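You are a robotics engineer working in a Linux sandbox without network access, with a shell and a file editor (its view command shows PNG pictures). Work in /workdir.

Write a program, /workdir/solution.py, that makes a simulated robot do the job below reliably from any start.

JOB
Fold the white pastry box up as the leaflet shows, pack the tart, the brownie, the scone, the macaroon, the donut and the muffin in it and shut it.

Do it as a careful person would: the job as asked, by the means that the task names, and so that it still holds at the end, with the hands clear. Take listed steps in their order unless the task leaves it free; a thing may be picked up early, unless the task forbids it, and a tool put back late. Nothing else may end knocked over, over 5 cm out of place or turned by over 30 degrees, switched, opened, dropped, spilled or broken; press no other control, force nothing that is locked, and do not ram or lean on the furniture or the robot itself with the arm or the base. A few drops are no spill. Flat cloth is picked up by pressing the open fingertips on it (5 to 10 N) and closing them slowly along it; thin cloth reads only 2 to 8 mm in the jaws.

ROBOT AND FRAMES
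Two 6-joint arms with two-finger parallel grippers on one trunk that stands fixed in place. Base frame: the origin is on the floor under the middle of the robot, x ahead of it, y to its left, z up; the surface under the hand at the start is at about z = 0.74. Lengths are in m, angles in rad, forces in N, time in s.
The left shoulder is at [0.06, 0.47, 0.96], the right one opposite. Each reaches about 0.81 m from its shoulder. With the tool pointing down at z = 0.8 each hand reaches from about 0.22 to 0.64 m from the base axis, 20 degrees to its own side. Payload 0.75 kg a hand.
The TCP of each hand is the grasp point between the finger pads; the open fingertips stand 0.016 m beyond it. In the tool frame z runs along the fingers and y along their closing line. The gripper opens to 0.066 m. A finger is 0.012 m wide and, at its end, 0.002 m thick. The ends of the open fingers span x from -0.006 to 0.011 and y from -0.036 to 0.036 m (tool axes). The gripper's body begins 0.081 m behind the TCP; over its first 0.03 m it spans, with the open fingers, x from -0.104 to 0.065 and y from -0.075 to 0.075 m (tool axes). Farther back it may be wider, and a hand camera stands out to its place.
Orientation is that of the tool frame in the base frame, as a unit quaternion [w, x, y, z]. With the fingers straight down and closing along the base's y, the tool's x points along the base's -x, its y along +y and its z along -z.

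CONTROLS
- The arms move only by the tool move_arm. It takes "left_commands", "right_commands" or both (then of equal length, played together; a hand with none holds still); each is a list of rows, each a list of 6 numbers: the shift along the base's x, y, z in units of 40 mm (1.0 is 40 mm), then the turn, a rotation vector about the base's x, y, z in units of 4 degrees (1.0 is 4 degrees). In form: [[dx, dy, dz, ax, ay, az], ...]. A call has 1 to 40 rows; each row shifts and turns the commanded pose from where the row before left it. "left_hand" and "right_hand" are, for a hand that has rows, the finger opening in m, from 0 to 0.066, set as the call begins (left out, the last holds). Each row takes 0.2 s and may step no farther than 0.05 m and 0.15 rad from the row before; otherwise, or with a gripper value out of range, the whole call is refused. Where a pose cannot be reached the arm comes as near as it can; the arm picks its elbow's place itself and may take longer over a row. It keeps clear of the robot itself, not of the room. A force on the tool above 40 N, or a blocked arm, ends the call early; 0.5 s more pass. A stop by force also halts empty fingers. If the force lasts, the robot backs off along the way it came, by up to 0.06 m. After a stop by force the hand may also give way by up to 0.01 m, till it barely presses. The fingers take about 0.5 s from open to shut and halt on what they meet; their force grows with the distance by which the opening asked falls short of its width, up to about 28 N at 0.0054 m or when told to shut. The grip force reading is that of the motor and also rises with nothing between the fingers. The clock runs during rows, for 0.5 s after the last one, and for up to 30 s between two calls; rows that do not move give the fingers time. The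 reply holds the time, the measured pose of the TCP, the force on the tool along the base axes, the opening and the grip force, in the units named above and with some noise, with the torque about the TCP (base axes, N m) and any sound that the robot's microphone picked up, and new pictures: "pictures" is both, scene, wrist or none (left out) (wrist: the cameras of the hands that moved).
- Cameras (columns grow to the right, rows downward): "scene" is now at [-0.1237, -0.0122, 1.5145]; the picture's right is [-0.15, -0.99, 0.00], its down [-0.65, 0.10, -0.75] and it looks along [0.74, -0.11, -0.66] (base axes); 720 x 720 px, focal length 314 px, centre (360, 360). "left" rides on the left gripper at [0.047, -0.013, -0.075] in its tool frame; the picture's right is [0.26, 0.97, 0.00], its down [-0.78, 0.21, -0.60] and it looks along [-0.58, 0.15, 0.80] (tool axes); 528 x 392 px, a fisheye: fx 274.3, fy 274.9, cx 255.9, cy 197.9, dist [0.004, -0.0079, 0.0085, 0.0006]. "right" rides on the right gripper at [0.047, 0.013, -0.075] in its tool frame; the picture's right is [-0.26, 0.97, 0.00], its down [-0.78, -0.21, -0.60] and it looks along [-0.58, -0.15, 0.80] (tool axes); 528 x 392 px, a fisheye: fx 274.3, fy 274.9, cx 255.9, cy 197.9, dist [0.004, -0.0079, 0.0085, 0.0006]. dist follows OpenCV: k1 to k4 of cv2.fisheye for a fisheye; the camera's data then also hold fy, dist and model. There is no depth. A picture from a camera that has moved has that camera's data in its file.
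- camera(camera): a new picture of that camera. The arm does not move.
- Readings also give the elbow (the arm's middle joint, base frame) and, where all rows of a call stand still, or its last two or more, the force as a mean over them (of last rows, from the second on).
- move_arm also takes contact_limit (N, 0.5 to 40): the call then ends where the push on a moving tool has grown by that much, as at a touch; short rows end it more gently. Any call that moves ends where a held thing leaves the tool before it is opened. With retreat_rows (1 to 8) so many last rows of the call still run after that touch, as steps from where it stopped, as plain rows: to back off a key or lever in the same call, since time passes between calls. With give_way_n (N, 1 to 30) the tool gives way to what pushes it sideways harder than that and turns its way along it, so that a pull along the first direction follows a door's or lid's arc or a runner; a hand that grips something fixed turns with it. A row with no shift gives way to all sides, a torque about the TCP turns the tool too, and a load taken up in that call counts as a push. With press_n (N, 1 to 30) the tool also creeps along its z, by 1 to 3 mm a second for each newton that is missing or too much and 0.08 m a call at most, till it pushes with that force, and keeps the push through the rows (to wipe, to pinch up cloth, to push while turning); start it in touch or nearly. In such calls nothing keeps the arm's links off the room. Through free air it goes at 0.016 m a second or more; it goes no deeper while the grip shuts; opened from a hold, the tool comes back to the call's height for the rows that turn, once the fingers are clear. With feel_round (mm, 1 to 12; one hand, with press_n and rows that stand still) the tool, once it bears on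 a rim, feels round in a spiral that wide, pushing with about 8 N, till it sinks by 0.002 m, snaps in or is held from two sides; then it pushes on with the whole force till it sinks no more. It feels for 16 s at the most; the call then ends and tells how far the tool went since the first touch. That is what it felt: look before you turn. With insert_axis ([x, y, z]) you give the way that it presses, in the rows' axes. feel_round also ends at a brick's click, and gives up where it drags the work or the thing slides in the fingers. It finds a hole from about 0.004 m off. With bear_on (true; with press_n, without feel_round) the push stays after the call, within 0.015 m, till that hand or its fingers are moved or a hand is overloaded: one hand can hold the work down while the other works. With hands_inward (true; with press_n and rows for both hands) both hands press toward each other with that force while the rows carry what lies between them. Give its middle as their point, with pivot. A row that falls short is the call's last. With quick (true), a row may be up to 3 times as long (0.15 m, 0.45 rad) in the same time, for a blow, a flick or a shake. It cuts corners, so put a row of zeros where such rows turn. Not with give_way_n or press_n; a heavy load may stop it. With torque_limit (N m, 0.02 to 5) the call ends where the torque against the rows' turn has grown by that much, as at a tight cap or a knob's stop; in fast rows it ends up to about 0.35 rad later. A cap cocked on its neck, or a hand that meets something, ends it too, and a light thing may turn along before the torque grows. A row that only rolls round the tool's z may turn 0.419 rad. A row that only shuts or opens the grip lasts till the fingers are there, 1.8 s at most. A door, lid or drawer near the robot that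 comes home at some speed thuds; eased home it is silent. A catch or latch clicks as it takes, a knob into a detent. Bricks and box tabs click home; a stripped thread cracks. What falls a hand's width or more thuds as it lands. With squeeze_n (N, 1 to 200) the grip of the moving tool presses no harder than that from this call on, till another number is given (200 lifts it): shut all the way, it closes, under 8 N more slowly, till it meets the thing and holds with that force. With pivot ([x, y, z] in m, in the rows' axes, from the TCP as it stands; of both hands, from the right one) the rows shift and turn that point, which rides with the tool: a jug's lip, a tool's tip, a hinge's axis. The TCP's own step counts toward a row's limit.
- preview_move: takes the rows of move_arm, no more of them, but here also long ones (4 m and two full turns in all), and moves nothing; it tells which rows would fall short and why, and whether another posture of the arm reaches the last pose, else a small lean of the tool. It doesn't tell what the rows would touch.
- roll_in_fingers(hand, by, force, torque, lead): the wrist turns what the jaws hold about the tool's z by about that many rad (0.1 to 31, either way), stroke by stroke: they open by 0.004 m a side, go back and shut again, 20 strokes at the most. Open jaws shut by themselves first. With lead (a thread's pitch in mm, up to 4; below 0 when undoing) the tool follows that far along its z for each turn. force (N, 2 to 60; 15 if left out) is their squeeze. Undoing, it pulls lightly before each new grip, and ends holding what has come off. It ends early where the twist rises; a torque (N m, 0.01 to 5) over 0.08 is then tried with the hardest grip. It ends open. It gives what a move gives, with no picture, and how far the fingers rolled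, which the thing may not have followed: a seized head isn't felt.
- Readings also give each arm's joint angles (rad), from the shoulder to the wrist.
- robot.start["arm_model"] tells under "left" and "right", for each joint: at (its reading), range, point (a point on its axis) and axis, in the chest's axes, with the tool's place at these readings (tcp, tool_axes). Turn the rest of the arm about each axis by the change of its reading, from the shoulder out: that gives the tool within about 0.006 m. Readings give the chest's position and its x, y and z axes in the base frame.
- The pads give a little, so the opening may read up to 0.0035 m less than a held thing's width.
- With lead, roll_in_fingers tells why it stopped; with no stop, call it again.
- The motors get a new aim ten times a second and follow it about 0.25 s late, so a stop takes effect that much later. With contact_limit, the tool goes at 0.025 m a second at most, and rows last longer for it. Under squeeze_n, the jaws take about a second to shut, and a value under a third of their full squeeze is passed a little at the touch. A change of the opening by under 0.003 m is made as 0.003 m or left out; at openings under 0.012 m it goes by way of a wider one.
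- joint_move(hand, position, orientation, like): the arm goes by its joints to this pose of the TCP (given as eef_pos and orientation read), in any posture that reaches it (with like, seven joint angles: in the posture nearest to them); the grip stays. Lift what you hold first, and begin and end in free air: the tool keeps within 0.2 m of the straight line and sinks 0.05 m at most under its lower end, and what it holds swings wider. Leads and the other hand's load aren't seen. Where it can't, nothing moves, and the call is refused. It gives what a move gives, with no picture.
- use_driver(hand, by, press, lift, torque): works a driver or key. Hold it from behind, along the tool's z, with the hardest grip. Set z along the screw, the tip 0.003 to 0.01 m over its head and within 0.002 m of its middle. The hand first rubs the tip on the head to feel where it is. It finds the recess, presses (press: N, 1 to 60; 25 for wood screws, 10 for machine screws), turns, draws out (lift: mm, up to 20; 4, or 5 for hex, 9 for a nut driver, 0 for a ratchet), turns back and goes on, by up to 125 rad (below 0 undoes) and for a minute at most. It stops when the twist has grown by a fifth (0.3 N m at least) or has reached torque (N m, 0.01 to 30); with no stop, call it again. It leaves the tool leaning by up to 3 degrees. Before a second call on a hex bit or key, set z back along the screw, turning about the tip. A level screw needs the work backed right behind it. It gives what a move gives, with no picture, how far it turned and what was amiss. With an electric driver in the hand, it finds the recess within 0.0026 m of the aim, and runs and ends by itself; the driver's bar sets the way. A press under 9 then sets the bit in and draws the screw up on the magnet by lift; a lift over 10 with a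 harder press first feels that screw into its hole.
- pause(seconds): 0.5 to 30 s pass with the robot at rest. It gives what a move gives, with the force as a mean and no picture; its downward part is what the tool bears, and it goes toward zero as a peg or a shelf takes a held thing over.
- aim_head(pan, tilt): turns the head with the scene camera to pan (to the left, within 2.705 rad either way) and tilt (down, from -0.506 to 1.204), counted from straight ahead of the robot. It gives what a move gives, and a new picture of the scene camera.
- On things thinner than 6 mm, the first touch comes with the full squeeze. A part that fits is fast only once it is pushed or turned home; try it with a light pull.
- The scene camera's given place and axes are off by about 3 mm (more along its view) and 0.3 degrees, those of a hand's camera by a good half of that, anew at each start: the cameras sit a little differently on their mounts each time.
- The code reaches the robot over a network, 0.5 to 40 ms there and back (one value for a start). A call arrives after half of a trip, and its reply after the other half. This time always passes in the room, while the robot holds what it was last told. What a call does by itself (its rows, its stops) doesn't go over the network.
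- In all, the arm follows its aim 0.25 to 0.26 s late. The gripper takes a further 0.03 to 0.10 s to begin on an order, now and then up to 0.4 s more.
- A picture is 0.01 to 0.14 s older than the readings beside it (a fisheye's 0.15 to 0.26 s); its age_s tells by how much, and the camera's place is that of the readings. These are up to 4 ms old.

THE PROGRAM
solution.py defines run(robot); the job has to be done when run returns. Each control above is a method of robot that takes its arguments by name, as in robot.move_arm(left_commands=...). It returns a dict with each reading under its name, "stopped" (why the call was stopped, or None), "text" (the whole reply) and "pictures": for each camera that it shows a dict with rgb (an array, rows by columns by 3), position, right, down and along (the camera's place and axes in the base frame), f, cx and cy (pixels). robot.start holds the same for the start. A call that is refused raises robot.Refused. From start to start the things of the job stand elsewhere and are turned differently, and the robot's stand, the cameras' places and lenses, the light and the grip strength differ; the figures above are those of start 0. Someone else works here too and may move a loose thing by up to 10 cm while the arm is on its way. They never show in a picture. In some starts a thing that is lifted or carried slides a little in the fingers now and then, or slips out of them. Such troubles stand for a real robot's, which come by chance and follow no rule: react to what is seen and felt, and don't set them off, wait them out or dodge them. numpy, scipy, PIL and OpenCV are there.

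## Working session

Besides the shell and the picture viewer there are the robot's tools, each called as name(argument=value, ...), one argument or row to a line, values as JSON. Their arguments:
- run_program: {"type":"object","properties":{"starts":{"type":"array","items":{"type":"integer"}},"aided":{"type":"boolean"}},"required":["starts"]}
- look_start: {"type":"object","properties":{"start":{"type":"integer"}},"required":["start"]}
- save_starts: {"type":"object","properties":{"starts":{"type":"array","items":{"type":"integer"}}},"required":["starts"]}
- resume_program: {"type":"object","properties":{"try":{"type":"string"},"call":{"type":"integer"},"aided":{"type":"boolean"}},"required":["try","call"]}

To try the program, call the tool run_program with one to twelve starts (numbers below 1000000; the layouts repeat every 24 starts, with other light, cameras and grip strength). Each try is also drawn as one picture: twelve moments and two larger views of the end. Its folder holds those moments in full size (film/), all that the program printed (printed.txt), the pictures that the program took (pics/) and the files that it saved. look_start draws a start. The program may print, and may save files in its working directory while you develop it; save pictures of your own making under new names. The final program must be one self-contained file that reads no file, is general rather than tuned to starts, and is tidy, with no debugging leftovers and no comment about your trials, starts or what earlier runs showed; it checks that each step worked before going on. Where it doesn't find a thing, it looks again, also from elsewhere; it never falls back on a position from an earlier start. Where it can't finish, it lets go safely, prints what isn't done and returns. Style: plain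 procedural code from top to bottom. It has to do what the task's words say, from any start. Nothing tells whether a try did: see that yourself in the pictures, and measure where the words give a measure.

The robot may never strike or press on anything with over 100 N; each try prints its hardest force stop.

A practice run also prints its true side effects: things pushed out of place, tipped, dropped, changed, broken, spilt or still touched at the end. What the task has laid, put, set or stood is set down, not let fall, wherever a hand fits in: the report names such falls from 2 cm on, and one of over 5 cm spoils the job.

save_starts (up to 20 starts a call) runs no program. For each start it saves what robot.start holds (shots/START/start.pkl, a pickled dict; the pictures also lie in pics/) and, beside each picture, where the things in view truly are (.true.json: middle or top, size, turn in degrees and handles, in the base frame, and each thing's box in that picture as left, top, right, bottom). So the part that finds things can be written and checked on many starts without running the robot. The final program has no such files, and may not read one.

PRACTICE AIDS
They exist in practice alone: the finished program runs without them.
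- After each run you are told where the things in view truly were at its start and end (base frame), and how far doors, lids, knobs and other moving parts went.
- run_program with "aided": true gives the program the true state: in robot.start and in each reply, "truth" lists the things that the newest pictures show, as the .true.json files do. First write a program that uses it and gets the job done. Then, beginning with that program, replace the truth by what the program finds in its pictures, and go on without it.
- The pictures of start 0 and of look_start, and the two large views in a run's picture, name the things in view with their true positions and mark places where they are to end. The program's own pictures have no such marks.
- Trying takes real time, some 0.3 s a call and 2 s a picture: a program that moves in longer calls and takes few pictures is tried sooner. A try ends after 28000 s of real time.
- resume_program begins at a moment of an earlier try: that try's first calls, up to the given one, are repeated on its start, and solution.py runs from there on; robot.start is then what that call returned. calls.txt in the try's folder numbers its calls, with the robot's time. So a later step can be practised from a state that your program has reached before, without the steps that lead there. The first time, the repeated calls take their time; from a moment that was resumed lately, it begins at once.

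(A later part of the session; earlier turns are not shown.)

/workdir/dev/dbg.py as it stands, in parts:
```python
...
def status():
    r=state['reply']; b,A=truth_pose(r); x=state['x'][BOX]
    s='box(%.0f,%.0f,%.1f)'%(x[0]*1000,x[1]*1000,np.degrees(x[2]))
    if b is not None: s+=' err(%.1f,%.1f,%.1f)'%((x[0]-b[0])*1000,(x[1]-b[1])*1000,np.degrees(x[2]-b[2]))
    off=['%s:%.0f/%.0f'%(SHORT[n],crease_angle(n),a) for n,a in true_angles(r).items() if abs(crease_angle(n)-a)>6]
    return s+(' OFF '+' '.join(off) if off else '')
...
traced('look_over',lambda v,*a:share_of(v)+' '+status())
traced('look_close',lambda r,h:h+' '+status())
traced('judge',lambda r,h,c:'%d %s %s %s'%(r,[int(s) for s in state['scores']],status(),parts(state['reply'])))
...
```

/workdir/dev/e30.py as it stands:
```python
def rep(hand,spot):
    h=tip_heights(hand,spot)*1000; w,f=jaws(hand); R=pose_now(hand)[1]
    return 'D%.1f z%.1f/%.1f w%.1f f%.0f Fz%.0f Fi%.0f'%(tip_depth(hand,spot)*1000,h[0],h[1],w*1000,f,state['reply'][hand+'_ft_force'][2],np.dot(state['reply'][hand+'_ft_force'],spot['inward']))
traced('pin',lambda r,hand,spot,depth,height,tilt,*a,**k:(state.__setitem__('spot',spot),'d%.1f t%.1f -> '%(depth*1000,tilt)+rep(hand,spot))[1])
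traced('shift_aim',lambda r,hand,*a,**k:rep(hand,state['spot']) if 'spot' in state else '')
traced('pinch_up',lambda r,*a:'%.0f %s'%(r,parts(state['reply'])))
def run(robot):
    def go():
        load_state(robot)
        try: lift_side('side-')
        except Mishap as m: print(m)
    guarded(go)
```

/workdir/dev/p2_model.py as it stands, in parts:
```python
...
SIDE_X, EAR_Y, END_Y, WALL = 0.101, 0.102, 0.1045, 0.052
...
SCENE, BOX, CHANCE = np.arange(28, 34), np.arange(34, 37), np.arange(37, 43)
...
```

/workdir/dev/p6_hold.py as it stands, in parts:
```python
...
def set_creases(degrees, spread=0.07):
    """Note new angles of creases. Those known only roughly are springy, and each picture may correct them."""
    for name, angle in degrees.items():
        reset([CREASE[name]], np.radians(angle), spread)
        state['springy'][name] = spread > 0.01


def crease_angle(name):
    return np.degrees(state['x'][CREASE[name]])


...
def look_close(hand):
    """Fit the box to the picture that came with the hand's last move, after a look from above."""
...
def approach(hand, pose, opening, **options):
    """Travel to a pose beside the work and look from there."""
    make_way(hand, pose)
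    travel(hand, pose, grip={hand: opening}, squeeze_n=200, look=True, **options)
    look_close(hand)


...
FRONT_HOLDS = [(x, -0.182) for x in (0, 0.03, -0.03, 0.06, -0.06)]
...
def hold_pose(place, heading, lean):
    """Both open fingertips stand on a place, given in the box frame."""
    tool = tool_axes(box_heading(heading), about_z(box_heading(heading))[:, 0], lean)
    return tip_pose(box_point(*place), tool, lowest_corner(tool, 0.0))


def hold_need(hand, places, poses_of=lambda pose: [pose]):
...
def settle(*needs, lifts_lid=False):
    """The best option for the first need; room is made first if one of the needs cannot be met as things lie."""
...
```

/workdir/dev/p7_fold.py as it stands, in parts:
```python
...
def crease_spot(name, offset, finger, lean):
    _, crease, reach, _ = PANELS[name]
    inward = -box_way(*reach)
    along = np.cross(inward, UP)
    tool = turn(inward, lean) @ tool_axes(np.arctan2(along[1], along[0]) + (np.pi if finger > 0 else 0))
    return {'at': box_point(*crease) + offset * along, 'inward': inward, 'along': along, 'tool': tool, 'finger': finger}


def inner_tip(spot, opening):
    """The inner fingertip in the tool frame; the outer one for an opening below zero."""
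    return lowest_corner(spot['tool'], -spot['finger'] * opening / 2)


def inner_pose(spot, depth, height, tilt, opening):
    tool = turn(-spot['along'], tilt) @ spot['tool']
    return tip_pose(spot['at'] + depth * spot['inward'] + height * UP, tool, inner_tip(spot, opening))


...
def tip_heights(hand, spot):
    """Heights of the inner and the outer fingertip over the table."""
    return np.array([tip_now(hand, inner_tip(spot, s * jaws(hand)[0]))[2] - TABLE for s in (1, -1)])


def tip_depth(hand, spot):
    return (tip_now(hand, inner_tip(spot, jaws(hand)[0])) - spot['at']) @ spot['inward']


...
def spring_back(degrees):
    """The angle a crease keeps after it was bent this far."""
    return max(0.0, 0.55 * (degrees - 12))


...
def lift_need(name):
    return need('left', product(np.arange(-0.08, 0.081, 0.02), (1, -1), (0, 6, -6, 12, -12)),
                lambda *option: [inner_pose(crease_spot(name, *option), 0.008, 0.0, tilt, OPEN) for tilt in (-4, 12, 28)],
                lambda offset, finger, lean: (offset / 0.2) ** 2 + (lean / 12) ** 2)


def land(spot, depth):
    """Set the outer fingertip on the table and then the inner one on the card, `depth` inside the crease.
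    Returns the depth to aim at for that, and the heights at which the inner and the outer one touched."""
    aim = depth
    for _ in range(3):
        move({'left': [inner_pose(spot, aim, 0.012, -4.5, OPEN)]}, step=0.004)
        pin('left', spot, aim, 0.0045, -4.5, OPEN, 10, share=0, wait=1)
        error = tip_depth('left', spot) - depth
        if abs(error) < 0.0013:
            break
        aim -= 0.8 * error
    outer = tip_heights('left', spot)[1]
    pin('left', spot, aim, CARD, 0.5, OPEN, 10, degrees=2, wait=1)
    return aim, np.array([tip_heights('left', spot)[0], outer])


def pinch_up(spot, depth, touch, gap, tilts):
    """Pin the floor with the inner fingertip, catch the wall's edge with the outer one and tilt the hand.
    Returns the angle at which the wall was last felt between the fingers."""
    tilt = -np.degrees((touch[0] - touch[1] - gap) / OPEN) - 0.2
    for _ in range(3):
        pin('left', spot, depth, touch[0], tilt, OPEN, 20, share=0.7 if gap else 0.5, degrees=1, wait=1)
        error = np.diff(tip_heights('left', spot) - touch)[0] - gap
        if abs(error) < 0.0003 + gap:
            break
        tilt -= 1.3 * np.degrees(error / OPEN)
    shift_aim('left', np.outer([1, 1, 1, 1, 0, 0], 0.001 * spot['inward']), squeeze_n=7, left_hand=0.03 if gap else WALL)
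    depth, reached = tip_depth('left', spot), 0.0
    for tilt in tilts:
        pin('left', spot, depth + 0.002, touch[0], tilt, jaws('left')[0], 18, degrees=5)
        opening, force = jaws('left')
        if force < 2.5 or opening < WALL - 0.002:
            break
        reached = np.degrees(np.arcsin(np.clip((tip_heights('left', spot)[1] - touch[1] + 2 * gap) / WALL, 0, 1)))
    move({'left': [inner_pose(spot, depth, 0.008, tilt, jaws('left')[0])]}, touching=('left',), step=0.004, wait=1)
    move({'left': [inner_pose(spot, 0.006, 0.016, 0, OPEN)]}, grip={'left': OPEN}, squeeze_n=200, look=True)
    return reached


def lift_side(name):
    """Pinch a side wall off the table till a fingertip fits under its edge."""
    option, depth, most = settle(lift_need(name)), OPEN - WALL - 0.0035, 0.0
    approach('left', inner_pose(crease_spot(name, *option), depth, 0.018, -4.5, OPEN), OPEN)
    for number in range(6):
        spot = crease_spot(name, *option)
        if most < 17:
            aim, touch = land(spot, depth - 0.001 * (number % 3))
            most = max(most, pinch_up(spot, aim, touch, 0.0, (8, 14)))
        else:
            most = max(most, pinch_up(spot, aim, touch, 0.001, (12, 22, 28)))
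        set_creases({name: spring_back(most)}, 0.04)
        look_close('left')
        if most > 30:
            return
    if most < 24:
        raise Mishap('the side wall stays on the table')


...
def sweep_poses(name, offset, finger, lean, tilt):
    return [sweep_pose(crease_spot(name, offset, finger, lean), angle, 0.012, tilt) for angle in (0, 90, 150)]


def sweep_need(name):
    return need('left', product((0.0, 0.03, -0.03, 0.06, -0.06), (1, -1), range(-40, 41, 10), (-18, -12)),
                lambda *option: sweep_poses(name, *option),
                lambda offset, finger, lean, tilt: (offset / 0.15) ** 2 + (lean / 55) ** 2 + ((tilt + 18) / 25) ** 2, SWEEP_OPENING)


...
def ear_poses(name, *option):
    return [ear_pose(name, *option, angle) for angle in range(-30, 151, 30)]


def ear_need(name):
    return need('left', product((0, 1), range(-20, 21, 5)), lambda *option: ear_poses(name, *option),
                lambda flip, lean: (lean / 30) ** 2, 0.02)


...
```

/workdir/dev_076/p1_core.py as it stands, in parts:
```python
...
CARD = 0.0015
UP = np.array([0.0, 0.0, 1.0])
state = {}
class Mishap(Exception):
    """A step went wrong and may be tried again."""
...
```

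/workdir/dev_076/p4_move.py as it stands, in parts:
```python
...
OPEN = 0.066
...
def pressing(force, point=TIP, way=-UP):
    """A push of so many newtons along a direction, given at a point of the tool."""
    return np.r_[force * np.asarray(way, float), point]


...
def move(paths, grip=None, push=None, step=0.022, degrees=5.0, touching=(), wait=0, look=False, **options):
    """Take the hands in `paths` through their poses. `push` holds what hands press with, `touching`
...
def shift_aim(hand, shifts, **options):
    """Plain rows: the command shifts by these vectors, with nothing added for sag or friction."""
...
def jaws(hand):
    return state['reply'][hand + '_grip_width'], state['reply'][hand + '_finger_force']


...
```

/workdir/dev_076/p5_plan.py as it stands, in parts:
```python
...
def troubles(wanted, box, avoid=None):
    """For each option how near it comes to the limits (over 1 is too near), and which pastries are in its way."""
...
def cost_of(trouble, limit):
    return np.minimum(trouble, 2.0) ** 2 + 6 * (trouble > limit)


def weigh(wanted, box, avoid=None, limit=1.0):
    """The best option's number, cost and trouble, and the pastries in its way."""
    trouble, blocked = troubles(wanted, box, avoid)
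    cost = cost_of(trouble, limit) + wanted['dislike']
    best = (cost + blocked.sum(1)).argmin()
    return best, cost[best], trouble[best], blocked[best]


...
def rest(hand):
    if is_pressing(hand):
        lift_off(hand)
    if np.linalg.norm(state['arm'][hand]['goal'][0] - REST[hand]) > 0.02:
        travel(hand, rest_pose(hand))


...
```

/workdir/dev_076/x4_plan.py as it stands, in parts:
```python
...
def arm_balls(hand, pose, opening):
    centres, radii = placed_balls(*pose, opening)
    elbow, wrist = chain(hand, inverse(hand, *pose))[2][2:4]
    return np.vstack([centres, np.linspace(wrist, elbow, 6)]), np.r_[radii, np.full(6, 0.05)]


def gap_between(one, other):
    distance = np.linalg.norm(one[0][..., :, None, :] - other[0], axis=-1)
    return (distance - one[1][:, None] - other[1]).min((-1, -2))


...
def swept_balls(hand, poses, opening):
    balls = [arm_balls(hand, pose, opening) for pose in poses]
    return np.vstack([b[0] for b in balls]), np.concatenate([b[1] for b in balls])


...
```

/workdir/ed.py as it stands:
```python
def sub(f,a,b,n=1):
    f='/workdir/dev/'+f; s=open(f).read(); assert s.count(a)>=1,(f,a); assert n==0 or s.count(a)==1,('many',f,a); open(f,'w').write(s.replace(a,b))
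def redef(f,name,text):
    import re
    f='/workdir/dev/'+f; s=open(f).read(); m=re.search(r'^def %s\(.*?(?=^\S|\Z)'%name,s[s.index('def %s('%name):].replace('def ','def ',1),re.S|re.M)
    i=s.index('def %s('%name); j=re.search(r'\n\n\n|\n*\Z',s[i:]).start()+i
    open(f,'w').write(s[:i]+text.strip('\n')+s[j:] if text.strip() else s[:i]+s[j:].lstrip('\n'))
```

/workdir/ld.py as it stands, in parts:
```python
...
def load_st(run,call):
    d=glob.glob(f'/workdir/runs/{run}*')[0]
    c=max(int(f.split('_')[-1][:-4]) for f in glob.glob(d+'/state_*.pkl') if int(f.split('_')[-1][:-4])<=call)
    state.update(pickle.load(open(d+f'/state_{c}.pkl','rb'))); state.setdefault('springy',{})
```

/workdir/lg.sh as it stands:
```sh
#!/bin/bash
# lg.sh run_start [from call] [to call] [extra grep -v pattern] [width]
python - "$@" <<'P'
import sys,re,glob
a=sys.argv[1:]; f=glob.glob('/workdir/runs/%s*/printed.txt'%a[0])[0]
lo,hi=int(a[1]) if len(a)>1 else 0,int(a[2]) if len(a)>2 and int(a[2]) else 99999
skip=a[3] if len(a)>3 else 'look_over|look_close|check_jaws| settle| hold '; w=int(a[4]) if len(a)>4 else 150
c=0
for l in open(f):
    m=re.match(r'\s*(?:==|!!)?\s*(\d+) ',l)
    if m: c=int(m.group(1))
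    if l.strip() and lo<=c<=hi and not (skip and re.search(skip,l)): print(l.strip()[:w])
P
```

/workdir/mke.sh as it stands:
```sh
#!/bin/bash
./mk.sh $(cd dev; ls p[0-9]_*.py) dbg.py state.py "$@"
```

```bash
cd /workdir; python - <<'P'
exec(open('ld.py').read())
import time
for run,call,name in (('077_start1',136,'front ear-'),('077_start1',136,'front ear+'),('077_start0',189,'side-'),('076',141,'front ear-')):
    load_st(run,call); print(run,name,state['x'][BOX]*[1000,1000,57.3])
    w=ear_need(name) if 'ear' in name else sweep_need(name); tr,bl=troubles(w,state['x'][BOX]); c=cost_of(tr,1)+w['dislike']
    H=hold_need('right',FRONT_HOLDS); t0=troubles(H,state['x'][BOX])[0]; print('  hold alone',t0.min().round(2),(t0<1).sum())
    for k in np.argsort(c)[:7]:
        o=w['options'][k]; P=ear_poses(name,*o) if 'ear' in name else sweep_poses(name,*o); av=swept_balls('left',P,0.02); t=time.time()
        b,_,th,_=weigh(H,state['x'][BOX],av); g=gap_between(arm_balls('right',*hold_pose(*H['options'][b]),OPEN),av)
        print('  ',o,'%.2f c%.2f'%(tr[k],c[k]),H['options'][b],'%.2f alone %.2f gap %.0f  %.0fms'%(th,t0[b],g*1000,(time.time()-t)*1000))
P
```

```text
077_start1 front ear- [429.4 281.3   4.4]
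  hold alone 0.36 38
   (0, 0) 0.00 c0.00 ((0.06, -0.182), 60, 46) 1.44 alone 1.44 gap 7  32ms
   (0, -5) 0.00 c0.03 ((0.06, -0.182), 60, 46) 1.58 alone 1.44 gap -5  19ms
   (0, 5) 0.00 c0.03 ((0.03, -0.182), 75, 46) 1.27 alone 1.27 gap 5  18ms
   (0, -10) 0.00 c0.11 ((0.06, -0.182), 60, 46) 1.90 alone 1.44 gap -16  16ms
   (0, 10) 0.02 c0.11 ((0.03, -0.182), 60, 46) 1.09 alone 0.91 gap 12  16ms
   (0, -15) 0.00 c0.25 ((0, -0.182), 45, 39) 2.52 alone 0.71 gap -38  15ms
   (0, 15) 0.41 c0.42 ((0.03, -0.182), 60, 46) 0.91 alone 0.91 gap 24  9ms
077_start1 front ear+ [429.4 281.3   4.4]
  hold alone 0.36 38
   (1, 10) 0.72 c0.62 ((-0.06, -0.182), 60, 32) 0.36 alone 0.36 gap 66  17ms
   (1, 5) 0.92 c0.87 ((-0.06, -0.182), 60, 32) 0.36 alone 0.36 gap 59  16ms
   (1, 15) 0.96 c1.18 ((-0.06, -0.182), 60, 32) 0.36 alone 0.36 gap 67  17ms
   (0, 5) 1.36 c7.88 ((-0.06, -0.182), 90, 46) 0.51 alone 0.44 gap 32  13ms
   (0, 10) 1.36 c7.96 ((-0.03, -0.182), 30, 46) 0.48 alone 0.46 gap 33  19ms
   (0, 15) 1.36 c8.09 ((-0.06, -0.182), 60, 32) 0.36 alone 0.36 gap 39  18ms
   (0, 20) 1.37 c8.31 ((-0.06, -0.182), 60, 32) 0.36 alone 0.36 gap 51  17ms
077_start0 side- [412.1 277.8   9.5]
  hold alone 0.29 44
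   (0.06, -1, 20, -12) 0.28 c0.43 ((0, -0.182), 75, 46) 1.25 alone 0.88 gap 6  8ms
   (0.06, -1, 10, -12) 0.46 c0.46 ((0, -0.182), 75, 46) 0.88 alone 0.88 gap 23  5ms
   (0.03, -1, 30, -12) 0.30 c0.48 ((-0.03, -0.182), 90, 46) 0.96 alone 0.96 gap 17  5ms
   (0.03, -1, 20, -12) 0.52 c0.50 ((0, -0.182), 75, 46) 0.88 alone 0.88 gap 27  5ms
   (0.06, -1, 30, -12) 0.05 c0.52 ((-0.06, -0.182), 105, 46) 1.44 alone 1.19 gap -0  5ms
   (0.06, -1, 0, -12) 0.58 c0.55 ((0, -0.182), 60, 39) 0.74 alone 0.74 gap 24  5ms
   (0.03, -1, 10, -12) 0.70 c0.62 ((-0.03, -0.182), 75, 46) 0.64 alone 0.45 gap 28  5ms
076 front ear- [423.  281.   -3.6]
  hold alone 0.3 62
   (0, 0) 0.00 c0.00 ((0.06, -0.182), 75, 46) 1.05 alone 0.90 gap 13  13ms
   (0, -5) 0.00 c0.03 ((0.06, -0.182), 75, 46) 1.39 alone 0.90 gap 1  14ms
   (0, 5) 0.00 c0.03 ((0.06, -0.182), 75, 46) 0.90 alone 0.90 gap 26  12ms
   (0, -10) 0.00 c0.11 ((0.06, -0.182), 90, 46) 1.53 alone 1.40 gap -4  14ms
   (0, 10) 0.18 c0.14 ((0.06, -0.182), 45, 46) 0.82 alone 0.82 gap 25  14ms
   (0, -15) 0.00 c0.25 ((0.06, -0.182), 90, 46) 1.79 alone 1.40 gap -13  14ms
   (0, -20) 0.20 c0.48 ((0, -0.182), 60, 39) 2.84 alone 0.72 gap -50  15ms
```

```bash
cd /workdir; python - <<'P'
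from ed import *
redef('p7_fold.py','pin','''
def pin(hand, spot, depth, height, tilt, opening, force, share=1.0, shove=0.0, degrees=4.0, **options):
    """Press with the inner fingertip, which bears `share` of the force; the outer one bears the rest.
    The hand also shoves inward with so many newtons."""
    push = pressing(1.0, inner_tip(spot, (2 * share - 1) * opening), shove * spot['inward'] - force * UP)
    move({hand: [inner_pose(spot, depth, height, tilt, opening)]}, push={hand: push}, step=0.004, degrees=degrees, **options)
''')
sub('p7_fold.py','''        if abs(error) < 0.0013:
            break
        aim -= 0.8 * error
''','''        if abs(error) < 0.0018:
            break
        aim -= 0.5 * error
''')
sub('p7_fold.py',"pin('left', spot, aim, CARD, 0.5, OPEN, 10, degrees=2, wait=1)","pin('left', spot, aim, CARD, 0.5, OPEN, 12, shove=2, degrees=2, wait=1)")
sub('p7_fold.py',"OPEN, 20, share=0.7 if gap else 0.5, degrees=1, wait=1)","OPEN, 22, share=0.7 if gap else 0.6, shove=2, degrees=1, wait=1)")
sub('p7_fold.py',"np.outer([1, 1, 1, 1, 0, 0], 0.001 * spot['inward']), squeeze_n=7","np.outer([1, 1, 1, 1, 0, 0], 0.0013 * spot['inward']), squeeze_n=7")
sub('p7_fold.py',"pin('left', spot, depth + 0.002, touch[0], tilt, jaws('left')[0], 18, degrees=5)","pin('left', spot, depth + 0.002, touch[0], tilt, jaws('left')[0], 22, shove=5, degrees=5)")
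redef('p7_fold.py','lift_side','''
def lift_side(name):
    """Pinch a side wall off the table till a fingertip fits under its edge."""
    rest('right')
    option, depth = settle(lift_need(name)), OPEN - WALL - 0.0035
    approach('left', inner_pose(crease_spot(name, *option), depth, 0.018, -4.5, OPEN), OPEN)
    for number in range(7):
        spot, before = crease_spot(name, *option), crease_angle(name)
        if number == 0 or before < 2.5:
            aim, touch = land(spot, depth - 0.001 * (number % 2))
        felt = pinch_up(spot, aim, touch, *((0.0, (8, 14)) if before < 2.5 else (0.001, (12, 22, 28))))
        set_creases({name: max(before, spring_back(felt))}, 0.05)
        look_close('left')
        if crease_angle(name) > (10 if number < 4 else 7.5):
            return
    raise Mishap('the side wall stays on the table')
''')
sub('dbg.py',"lambda r,h:h+' '+status())","lambda r,h:h+' '+status()+' s%.1f/%.1f'%(crease_angle('side+'),crease_angle('side-')))")
P
./mke.sh e30.py
```

```text
(no output)
```

resume_program(
  try="077_start3",
  call=114,
  aided=true,
)

```text
start 3: the program ran to its end; ended at 241 s after 56 calls; force stops 0; side effects: none; picture: runs/079_start3/film.png
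truly, at the start (base frame, m): white pastry box middle [0.394, 0.226, 0.741], turned -14.0 degrees; tart middle [0.508, -0.334, 0.751], turned -10.0 degrees; white pastry box inside top [0.394, 0.228, 0.742], turned -14.0 degrees; brownie middle [0.551, -0.239, 0.751], turned -77.0 degrees; scone middle [0.362, -0.361, 0.753], turned 103.0 degrees; macaroon middle [0.407, -0.111, 0.754], turned 39.0 degrees; donut middle [0.318, -0.099, 0.75], turned 16.0 degrees; muffin middle [0.536, -0.063, 0.755], turned 125.0 degrees; white pastry box wall top middle [0.356, 0.072, 0.741], turned to -0.0 degrees (shut 90.0, open 0.0); white pastry box front wall middle [0.363, 0.1, 0.741], turned to -0.0 degrees (shut 90.0, open 0.0); white pastry box inner wall middle [0.349, 0.045, 0.741], turned to -0.0 degrees (shut 90.0, open 0.0); white pastry box left front ear middle [0.239, 0.129, 0.741], turned to -0.0 degrees (shut 90.0, open 0.0); white pastry box right front ear middle [0.486, 0.068, 0.741], turned to -0.0 degrees (shut 90.0, open 0.0); white pastry box left side middle [0.271, 0.257, 0.741], turned to -0.0 degrees (shut 90.0, open 0.0); white pastry box right side middle [0.517, 0.196, 0.741], turned to 0.0 degrees (shut 90.0, open 0.0); white pastry box back wall middle [0.425, 0.353, 0.741], turned to -0.0 degrees (shut 90.0, open 0.0)
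truly, at the end (base frame, m): white pastry box middle [0.428, 0.297, 0.741], turned -9.0 degrees; tart middle [0.508, -0.334, 0.751], turned -10.0 degrees; white pastry box inside top [0.428, 0.298, 0.742], turned -9.0 degrees; brownie middle [0.551, -0.239, 0.751], turned -77.0 degrees; scone middle [0.362, -0.361, 0.753], turned 103.0 degrees; macaroon middle [0.407, -0.111, 0.754], turned 39.0 degrees; donut middle [0.318, -0.099, 0.75], turned 16.0 degrees; muffin middle [0.536, -0.063, 0.755], turned 125.0 degrees; white pastry box left side middle [0.303, 0.316, 0.746], turned to 11.9 degrees (shut 90.0, open 0.0); white pastry box left front ear middle [0.284, 0.186, 0.746], turned to 0.0 degrees (shut 90.0, open 0.0); white pastry box left back ear middle [0.323, 0.444, 0.746], turned to 0.1 degrees (shut 90.0, open 0.0); white pastry box front wall middle [0.409, 0.167, 0.741], turned to 0.1 degrees (shut 90.0, open 0.0); white pastry box back wall middle [0.448, 0.426, 0.741], turned to -0.0 degrees (shut 90.0, open 0.0); white pastry box wall top middle [0.404, 0.139, 0.741], turned to -0.0 degrees (shut 90.0, open 0.0); white pastry box inner wall middle [0.4, 0.112, 0.741], turned to -0.0 degrees (shut 90.0, open 0.0); white pastry box right side middle [0.553, 0.278, 0.748], turned to 15.4 degrees (shut 90.0, open 0.0)
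truly, parts that move: white pastry box wall top turns from 90 (shut) to 0 (open) degrees: -0 at the start, -0 to -0 on the way, -0 at the end; white pastry box front wall turns from 90 (shut) to 0 (open) degrees: -0 at the start, -0 to 0.3 on the way, 0.1 at the end; white pastry box inner wall turns from 90 (shut) to 0 (open) degrees: -0 at the start, -0 to -0 on the way, -0 at the end; white pastry box left front ear turns from 90 (shut) to 0 (open) degrees: -0 at the start, -0 to 0.1 on the way, 0 at the end; white pastry box right front ear turns from 90 (shut) to 0 (open) degrees: -0 at the start, -0 to -0 on the way, 0 at the end; white pastry box left side turns from 90 (shut) to 0 (open) degrees: -0 at the start, -0 to 33.8 on the way, 11.9 at the end; white pastry box right side turns from 90 (shut) to 0 (open) degrees: 0 at the start, 0 to 15.4 on the way, 15.4 at the end; white pastry box back wall turns from 90 (shut) to 0 (open) degrees: -0 at the start, -0 to -0 on the way, -0 at the end
```

```bash
cd /workdir; ./lg.sh 079 0 0 'look_over' 110
```

```text
114 settle [ 0. -1.  0.]
116 look_close left box(417,296,-7.9) err(-0.8,-4.8,0.1) s14.3/0.0
118 pin d10.5 t-4.5 -> D10.5 z5.3/-0.1 w66.0 f0 Fz11 Fi-2
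119 pin d10.5 t0.5 -> D7.8 z1.9/2.6 w65.7 f0 Fz9 Fi-7
120 pin d10.5 t-1.9 -> D9.8 z1.9/-0.2 w65.7 f0 Fz17 Fi8
121 shift_aim D5.1 z1.7/0.0 w57.0 f9 Fz11 Fi-7
122 pin d7.1 t8.0 -> D3.5 z1.8/8.9 w51.5 f0 Fz4 Fi-5
124 pinch_up 0 s+=15
125 look_close left box(417,295,-8.3) err(-1.0,-6.3,-0.1) s14.2/-1.1
127 pin d9.5 t-4.5 -> D9.0 z5.1/-0.2 w66.0 f1 Fz15 Fi-1
128 pin d9.5 t0.5 -> D7.2 z1.7/2.1 w65.4 f0 Fz9 Fi-9
129 pin d9.5 t-1.8 -> D8.7 z1.6/-0.4 w65.4 f0 Fz18 Fi8
130 shift_aim D4.0 z1.5/-0.1 w56.1 f7 Fz12 Fi-8
131 pin d6.0 t8.0 -> D4.1 z1.5/9.0 w55.8 f6 Fz14 Fi-11
132 pin d6.0 t14.0 -> D4.6 z1.7/15.3 w55.5 f5 Fz13 Fi-11
134 pinch_up 17 s-=2 s+=15
135 look_close left box(417,293,-8.5) err(-1.1,-7.0,-0.2) s13.8/1.4
137 pin d10.5 t-4.5 -> D10.0 z5.1/-0.4 w66.0 f0 Fz19 Fi2
138 pin d10.5 t0.5 -> D9.7 z1.3/1.8 w65.4 f0 Fz9 Fi-9
139 pin d10.5 t-1.7 -> D10.1 z1.4/-0.5 w65.7 f0 Fz18 Fi8
140 shift_aim D6.9 z1.4/-0.2 w60.1 f10 Fz14 Fi-4
141 pin d8.9 t8.0 -> D6.8 z1.3/9.4 w59.5 f8 Fz17 Fi-12
142 pin d8.9 t14.0 -> D6.6 z1.5/15.3 w57.0 f6 Fz12 Fi-11
144 pinch_up 18 s-=3 s+=15
145 look_close left box(419,294,-8.7) err(-0.7,-5.6,-0.0) s13.6/2.5
147 pin d9.5 t-4.5 -> D8.8 z4.7/-0.3 w66.0 f0 Fz17 Fi0
148 pin d9.5 t0.5 -> D8.8 z1.3/2.0 w65.4 f0 Fz11 Fi-10
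149 pin d9.5 t-1.6 -> D9.2 z1.3/-0.5 w65.7 f0 Fz16 Fi5
150 shift_aim D4.9 z1.4/-0.1 w59.5 f9 Fz15 Fi-8
151 pin d6.9 t8.0 -> D5.2 z1.3/9.5 w58.9 f8 Fz16 Fi-12
152 pin d6.9 t14.0 -> D5.3 z1.5/15.5 w58.6 f6 Fz14 Fi-12
154 pinch_up 18 s-=5 s+=15
155 look_close left box(418,295,-9.0) err(-0.7,-5.3,-0.0) s13.8/3.8
156 pin d9.5 t-0.8 -> D3.7 z1.2/1.5 w64.8 f0 Fz25 Fi-6
157 shift_aim D2.9 z1.3/0.9 w55.2 f6 Fz24 Fi-12
158 pin d4.9 t12.0 -> D3.9 z1.6/13.1 w53.9 f9 Fz14 Fi-12
159 pin d4.9 t22.0 -> D1.5 z2.5/16.3 w37.5 f0 Fz2 Fi-7
161 pinch_up 17 s-=5 s+=15
162 look_close left box(420,293,-9.1) err(-0.6,-5.2,-0.0) s13.7/4.1
163 pin d9.5 t-0.8 -> D4.2 z1.3/1.0 w64.5 f0 Fz26 Fi-10
164 shift_aim D4.2 z1.3/1.1 w54.6 f8 Fz25 Fi-16
165 pin d6.2 t12.0 -> D4.5 z1.5/12.6 w54.2 f6 Fz15 Fi-12
166 pin d6.2 t22.0 -> D4.9 z1.6/21.8 w53.6 f4 Fz21 Fi-15
167 pin d6.2 t28.0 -> D5.8 z1.6/26.0 w52.4 f7 Fz18 Fi-13
169 pinch_up 33 s-=12 s+=15
170 look_close left box(427,291,-8.6) err(-1.0,-5.3,0.0) s14.5/11.3
END 170 240.6
```

```bash
cd /workdir; python - <<'P'
from ed import *
redef('p7_fold.py','land','''
def land(spot):
    """Touch the card with the inner fingertip and the table with the outer one, and slide that one up against the
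    wall's edge. Returns the heights at which the inner and the outer one touched."""
    move({'left': [inner_pose(spot, 0.008, 0.009, 2, OPEN)]}, step=0.006)
    pin('left', spot, 0.008, 0.0, 2, OPEN, 10, wait=1)
    inner = tip_heights('left', spot)[0]
    move({'left': [inner_pose(spot, 0.008, 0.011, -4.5, OPEN)]}, step=0.004, touching=('left',))
    pin('left', spot, 0.008, 0.004, -4.5, OPEN, 8, share=0, wait=1)
    outer, aim = tip_heights('left', spot)[1], OPEN - WALL + 0.002
    for shove in (4, 8, 12):
        pin('left', spot, aim, 0.004, -4.5, OPEN, 8, share=0, shove=shove, wait=1)
        if tip_depth('left', spot) > aim - 0.001:
            break
    return np.array([inner, outer])
''')
redef('p7_fold.py','pinch_up','''
def pinch_up(spot, touch, tilts):
    """Pin the floor with the inner fingertip, squeeze the wall's edge with the outer one and tilt the hand.
    Returns the angle at which the wall was last felt between the fingers."""
    tilt, depth = -np.degrees((touch[0] - touch[1]) / OPEN) - 0.2, tip_depth('left', spot)
    for _ in range(3):
        pin('left', spot, depth, touch[0], tilt, OPEN, 22, share=0.6, shove=3, degrees=1, wait=1)
        error = np.diff(tip_heights('left', spot) - touch)[0]
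        if -0.0006 < error < 0.0003:
            break
        tilt -= np.degrees(error / OPEN)
    shift_aim('left', np.outer([1, 1, 0, 0, 0], 0.001 * spot['inward']), squeeze_n=7, left_hand=WALL - 0.004)
    depth, reached = tip_depth('left', spot), 0.0
    for tilt in tilts:
        pin('left', spot, depth + 0.001, touch[0], tilt, jaws('left')[0], 22, shove=4, degrees=5)
        opening, force = jaws('left')
        if force < 2.5 or opening < WALL - 0.002:
            break
        reached = np.degrees(np.arcsin(np.clip((tip_heights('left', spot)[1] - touch[1]) / WALL, 0, 1)))
    move({'left': [inner_pose(spot, depth, 0.008, tilt, jaws('left')[0])]}, touching=('left',), step=0.004, wait=1)
    move({'left': [inner_pose(spot, 0.008, 0.018, 0, OPEN)]}, grip={'left': OPEN}, squeeze_n=200, look=True)
    return reached
''')
redef('p7_fold.py','lift_side','''
def lift_side(name):
    """Pinch a side wall off the table till a fingertip fits under its edge."""
    rest('right')
    option = settle(lift_need(name))
    approach('left', inner_pose(crease_spot(name, *option), 0.008, 0.018, 0, OPEN), OPEN)
    for number in range(6):
        spot, before = crease_spot(name, *option), crease_angle(name)
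        felt = pinch_up(spot, land(spot), (8, 14) if before < 2 else (10, 19, 27))
        set_creases({name: max(before, spring_back(felt))}, 0.05)
        look_close('left')
        if crease_angle(name) > (10 if number < 3 else 7.5):
            return
    raise Mishap('the side wall stays on the table')
''')
P
./mke.sh e30.py
```

```text
(no output)
```

resume_program(
  try="077_start3",
  call=114,
  aided=true,
)

```text
start 3: the program ran to its end; ended at 239 s after 57 calls; force stops 0; side effects: none; picture: runs/080_start3/film.png
truly, at the start (base frame, m): white pastry box middle [0.394, 0.226, 0.741], turned -14.0 degrees; tart middle [0.508, -0.334, 0.751], turned -10.0 degrees; white pastry box inside top [0.394, 0.228, 0.742], turned -14.0 degrees; brownie middle [0.551, -0.239, 0.751], turned -77.0 degrees; scone middle [0.362, -0.361, 0.753], turned 103.0 degrees; macaroon middle [0.407, -0.111, 0.754], turned 39.0 degrees; donut middle [0.318, -0.099, 0.75], turned 16.0 degrees; muffin middle [0.536, -0.063, 0.755], turned 125.0 degrees; white pastry box wall top middle [0.356, 0.072, 0.741], turned to -0.0 degrees (shut 90.0, open 0.0); white pastry box front wall middle [0.363, 0.1, 0.741], turned to -0.0 degrees (shut 90.0, open 0.0); white pastry box inner wall middle [0.349, 0.045, 0.741], turned to -0.0 degrees (shut 90.0, open 0.0); white pastry box left front ear middle [0.239, 0.129, 0.741], turned to -0.0 degrees (shut 90.0, open 0.0); white pastry box right front ear middle [0.486, 0.068, 0.741], turned to -0.0 degrees (shut 90.0, open 0.0); white pastry box left side middle [0.271, 0.257, 0.741], turned to -0.0 degrees (shut 90.0, open 0.0); white pastry box right side middle [0.517, 0.196, 0.741], turned to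 0.0 degrees (shut 90.0, open 0.0); white pastry box back wall middle [0.425, 0.353, 0.741], turned to -0.0 degrees (shut 90.0, open 0.0)
truly, at the end (base frame, m): white pastry box middle [0.467, 0.306, 0.741], turned -3.0 degrees; tart middle [0.508, -0.334, 0.751], turned -10.0 degrees; white pastry box inside top [0.467, 0.307, 0.742], turned -3.0 degrees; brownie middle [0.551, -0.239, 0.751], turned -77.0 degrees; scone middle [0.362, -0.361, 0.753], turned 103.0 degrees; macaroon middle [0.407, -0.111, 0.754], turned 39.0 degrees; donut middle [0.318, -0.099, 0.75], turned 16.0 degrees; muffin middle [0.536, -0.063, 0.755], turned 125.0 degrees; white pastry box left side middle [0.341, 0.313, 0.749], turned to 17.9 degrees (shut 90.0, open 0.0); white pastry box left front ear middle [0.334, 0.181, 0.749], turned to 0.0 degrees (shut 90.0, open 0.0); white pastry box left back ear middle [0.349, 0.443, 0.749], turned to 0.1 degrees (shut 90.0, open 0.0); white pastry box front wall middle [0.459, 0.175, 0.741], turned to 0.0 degrees (shut 90.0, open 0.0); white pastry box back wall middle [0.474, 0.436, 0.741], turned to -0.0 degrees (shut 90.0, open 0.0); white pastry box wall top middle [0.458, 0.147, 0.741], turned to -0.0 degrees (shut 90.0, open 0.0); white pastry box inner wall middle [0.456, 0.119, 0.741], turned to -0.0 degrees (shut 90.0, open 0.0); white pastry box right side middle [0.593, 0.299, 0.748], turned to 15.4 degrees (shut 90.0, open 0.0)
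truly, parts that move: white pastry box wall top turns from 90 (shut) to 0 (open) degrees: -0 at the start, -0 to -0 on the way, -0 at the end; white pastry box front wall turns from 90 (shut) to 0 (open) degrees: -0 at the start, -0 to 0.3 on the way, 0 at the end; white pastry box inner wall turns from 90 (shut) to 0 (open) degrees: -0 at the start, -0 to -0 on the way, -0 at the end; white pastry box left front ear turns from 90 (shut) to 0 (open) degrees: -0 at the start, -0 to 0.1 on the way, 0 at the end; white pastry box right front ear turns from 90 (shut) to 0 (open) degrees: -0 at the start, -0 to -0 on the way, 0 at the end; white pastry box left side turns from 90 (shut) to 0 (open) degrees: -0 at the start, -0 to 43.8 on the way, 17.9 at the end; white pastry box right side turns from 90 (shut) to 0 (open) degrees: 0 at the start, 0 to 15.4 on the way, 15.4 at the end; white pastry box back wall turns from 90 (shut) to 0 (open) degrees: -0 at the start, -0 to -0 on the way, -0 at the end
```

```bash
cd /workdir; ./lg.sh 080 0 0 'look_over' 110
```

```text
114 settle [ 0. -1.  0.]
116 look_close left box(418,297,-8.0) err(-0.5,-4.0,0.1) s14.1/0.0
118 pin d8.0 t2.0 -> D8.0 z1.7/4.0 w65.1 f0 Fz15 Fi-7
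120 pin d8.0 t-4.5 -> D7.0 z5.2/0.0 w66.0 f0 Fz16 Fi0
121 pin d16.0 t-4.5 -> D12.3 z4.2/-0.1 w66.0 f0 Fz15 Fi-14
122 pin d16.0 t-4.5 -> D24.0 z7.2/0.6 w66.0 f0 Fz4 Fi-6
123 pin d24.0 t-1.7 -> D23.9 z1.7/-0.2 w66.0 f0 Fz10 Fi-6
124 shift_aim D22.9 z1.6/0.0 w62.9 f7 Fz15 Fi-9
125 pin d23.9 t8.0 -> D23.0 z1.7/10.3 w62.6 f6 Fz14 Fi-9
126 pin d23.9 t14.0 -> D20.1 z2.0/14.5 w51.5 f0 Fz7 Fi-2
128 pinch_up 11 s-=2 s+=15
129 look_close left box(426,294,-7.1) err(-0.5,-7.5,-0.2) s14.0/0.5
131 pin d8.0 t2.0 -> D8.7 z1.3/3.5 w65.4 f0 Fz13 Fi-4
133 pin d8.0 t-4.5 -> D8.2 z5.0/-0.4 w66.0 f0 Fz14 Fi2
134 pin d16.0 t-4.5 -> D12.4 z3.4/-0.5 w66.0 f0 Fz16 Fi-17
135 pin d16.0 t-4.5 -> D14.2 z3.8/-0.7 w66.0 f0 Fz23 Fi-13
136 pin d16.0 t-4.5 -> D23.3 z6.1/-0.4 w66.0 f0 Fz1 Fi-4
137 pin d23.3 t-1.7 -> D26.3 z1.6/-0.5 w65.7 f0 Fz11 Fi-3
138 shift_aim D24.3 z1.3/-0.6 w62.9 f8 Fz15 Fi-8
139 pin d25.3 t8.0 -> D24.5 z1.4/10.0 w62.3 f6 Fz17 Fi-10
140 pin d25.3 t14.0 -> D24.6 z1.1/16.1 w62.0 f4 Fz14 Fi-11
142 pinch_up 18 s-=4 s+=15
143 look_close left box(441,294,-5.7) err(0.2,-8.3,-0.0) s13.9/3.7
145 pin d8.0 t2.0 -> D8.3 z1.3/3.5 w65.7 f0 Fz12 Fi-3
147 pin d8.0 t-4.5 -> D7.4 z4.5/-0.7 w66.0 f0 Fz16 Fi2
148 pin d16.0 t-4.5 -> D10.2 z3.3/-0.8 w66.0 f0 Fz19 Fi-19
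149 pin d16.0 t-4.5 -> D23.6 z6.6/0.2 w66.0 f0 Fz2 Fi-5
150 pin d23.6 t-1.9 -> D22.6 z1.4/-0.8 w66.0 f0 Fz14 Fi-5
151 shift_aim D19.6 z0.9/-0.6 w60.8 f8 Fz16 Fi-10
152 pin d20.6 t10.0 -> D20.0 z1.1/11.5 w60.5 f6 Fz15 Fi-8
153 pin d20.6 t19.0 -> D14.9 z1.7/18.2 w50.8 f0 Fz7 Fi-5
155 pinch_up 14 s-=8 s+=15
156 look_close left box(453,298,-4.2) err(-0.7,-6.5,0.1) s13.8/5.8
158 pin d8.0 t2.0 -> D6.8 z0.9/3.4 w64.8 f0 Fz19 Fi1
160 pin d8.0 t-4.5 -> D7.9 z4.7/-0.7 w66.0 f0 Fz18 Fi2
161 pin d16.0 t-4.5 -> D9.6 z3.2/-0.9 w66.0 f1 Fz18 Fi-18
162 pin d16.0 t-4.5 -> D20.0 z5.1/-0.7 w65.7 f0 Fz3 Fi-5
163 pin d20.0 t-1.5 -> D22.7 z1.5/-0.9 w65.1 f0 Fz12 Fi-0
164 pin d20.0 t-0.8 -> D22.7 z0.9/-0.7 w66.0 f1 Fz14 Fi-4
165 shift_aim D22.1 z0.9/-0.4 w64.2 f6 Fz14 Fi-4
166 pin d23.1 t10.0 -> D21.3 z0.9/12.1 w62.0 f9 Fz18 Fi-12
167 pin d23.1 t19.0 -> D21.2 z1.2/20.7 w60.8 f6 Fz17 Fi-10
168 pin d23.1 t27.0 -> D21.0 z1.4/28.3 w58.9 f6 Fz15 Fi-12
170 pinch_up 34 s-=18 s+=15
171 look_close left box(467,300,-3.0) err(0.0,-5.5,0.2) s14.3/15.5
END 171 238.7
```

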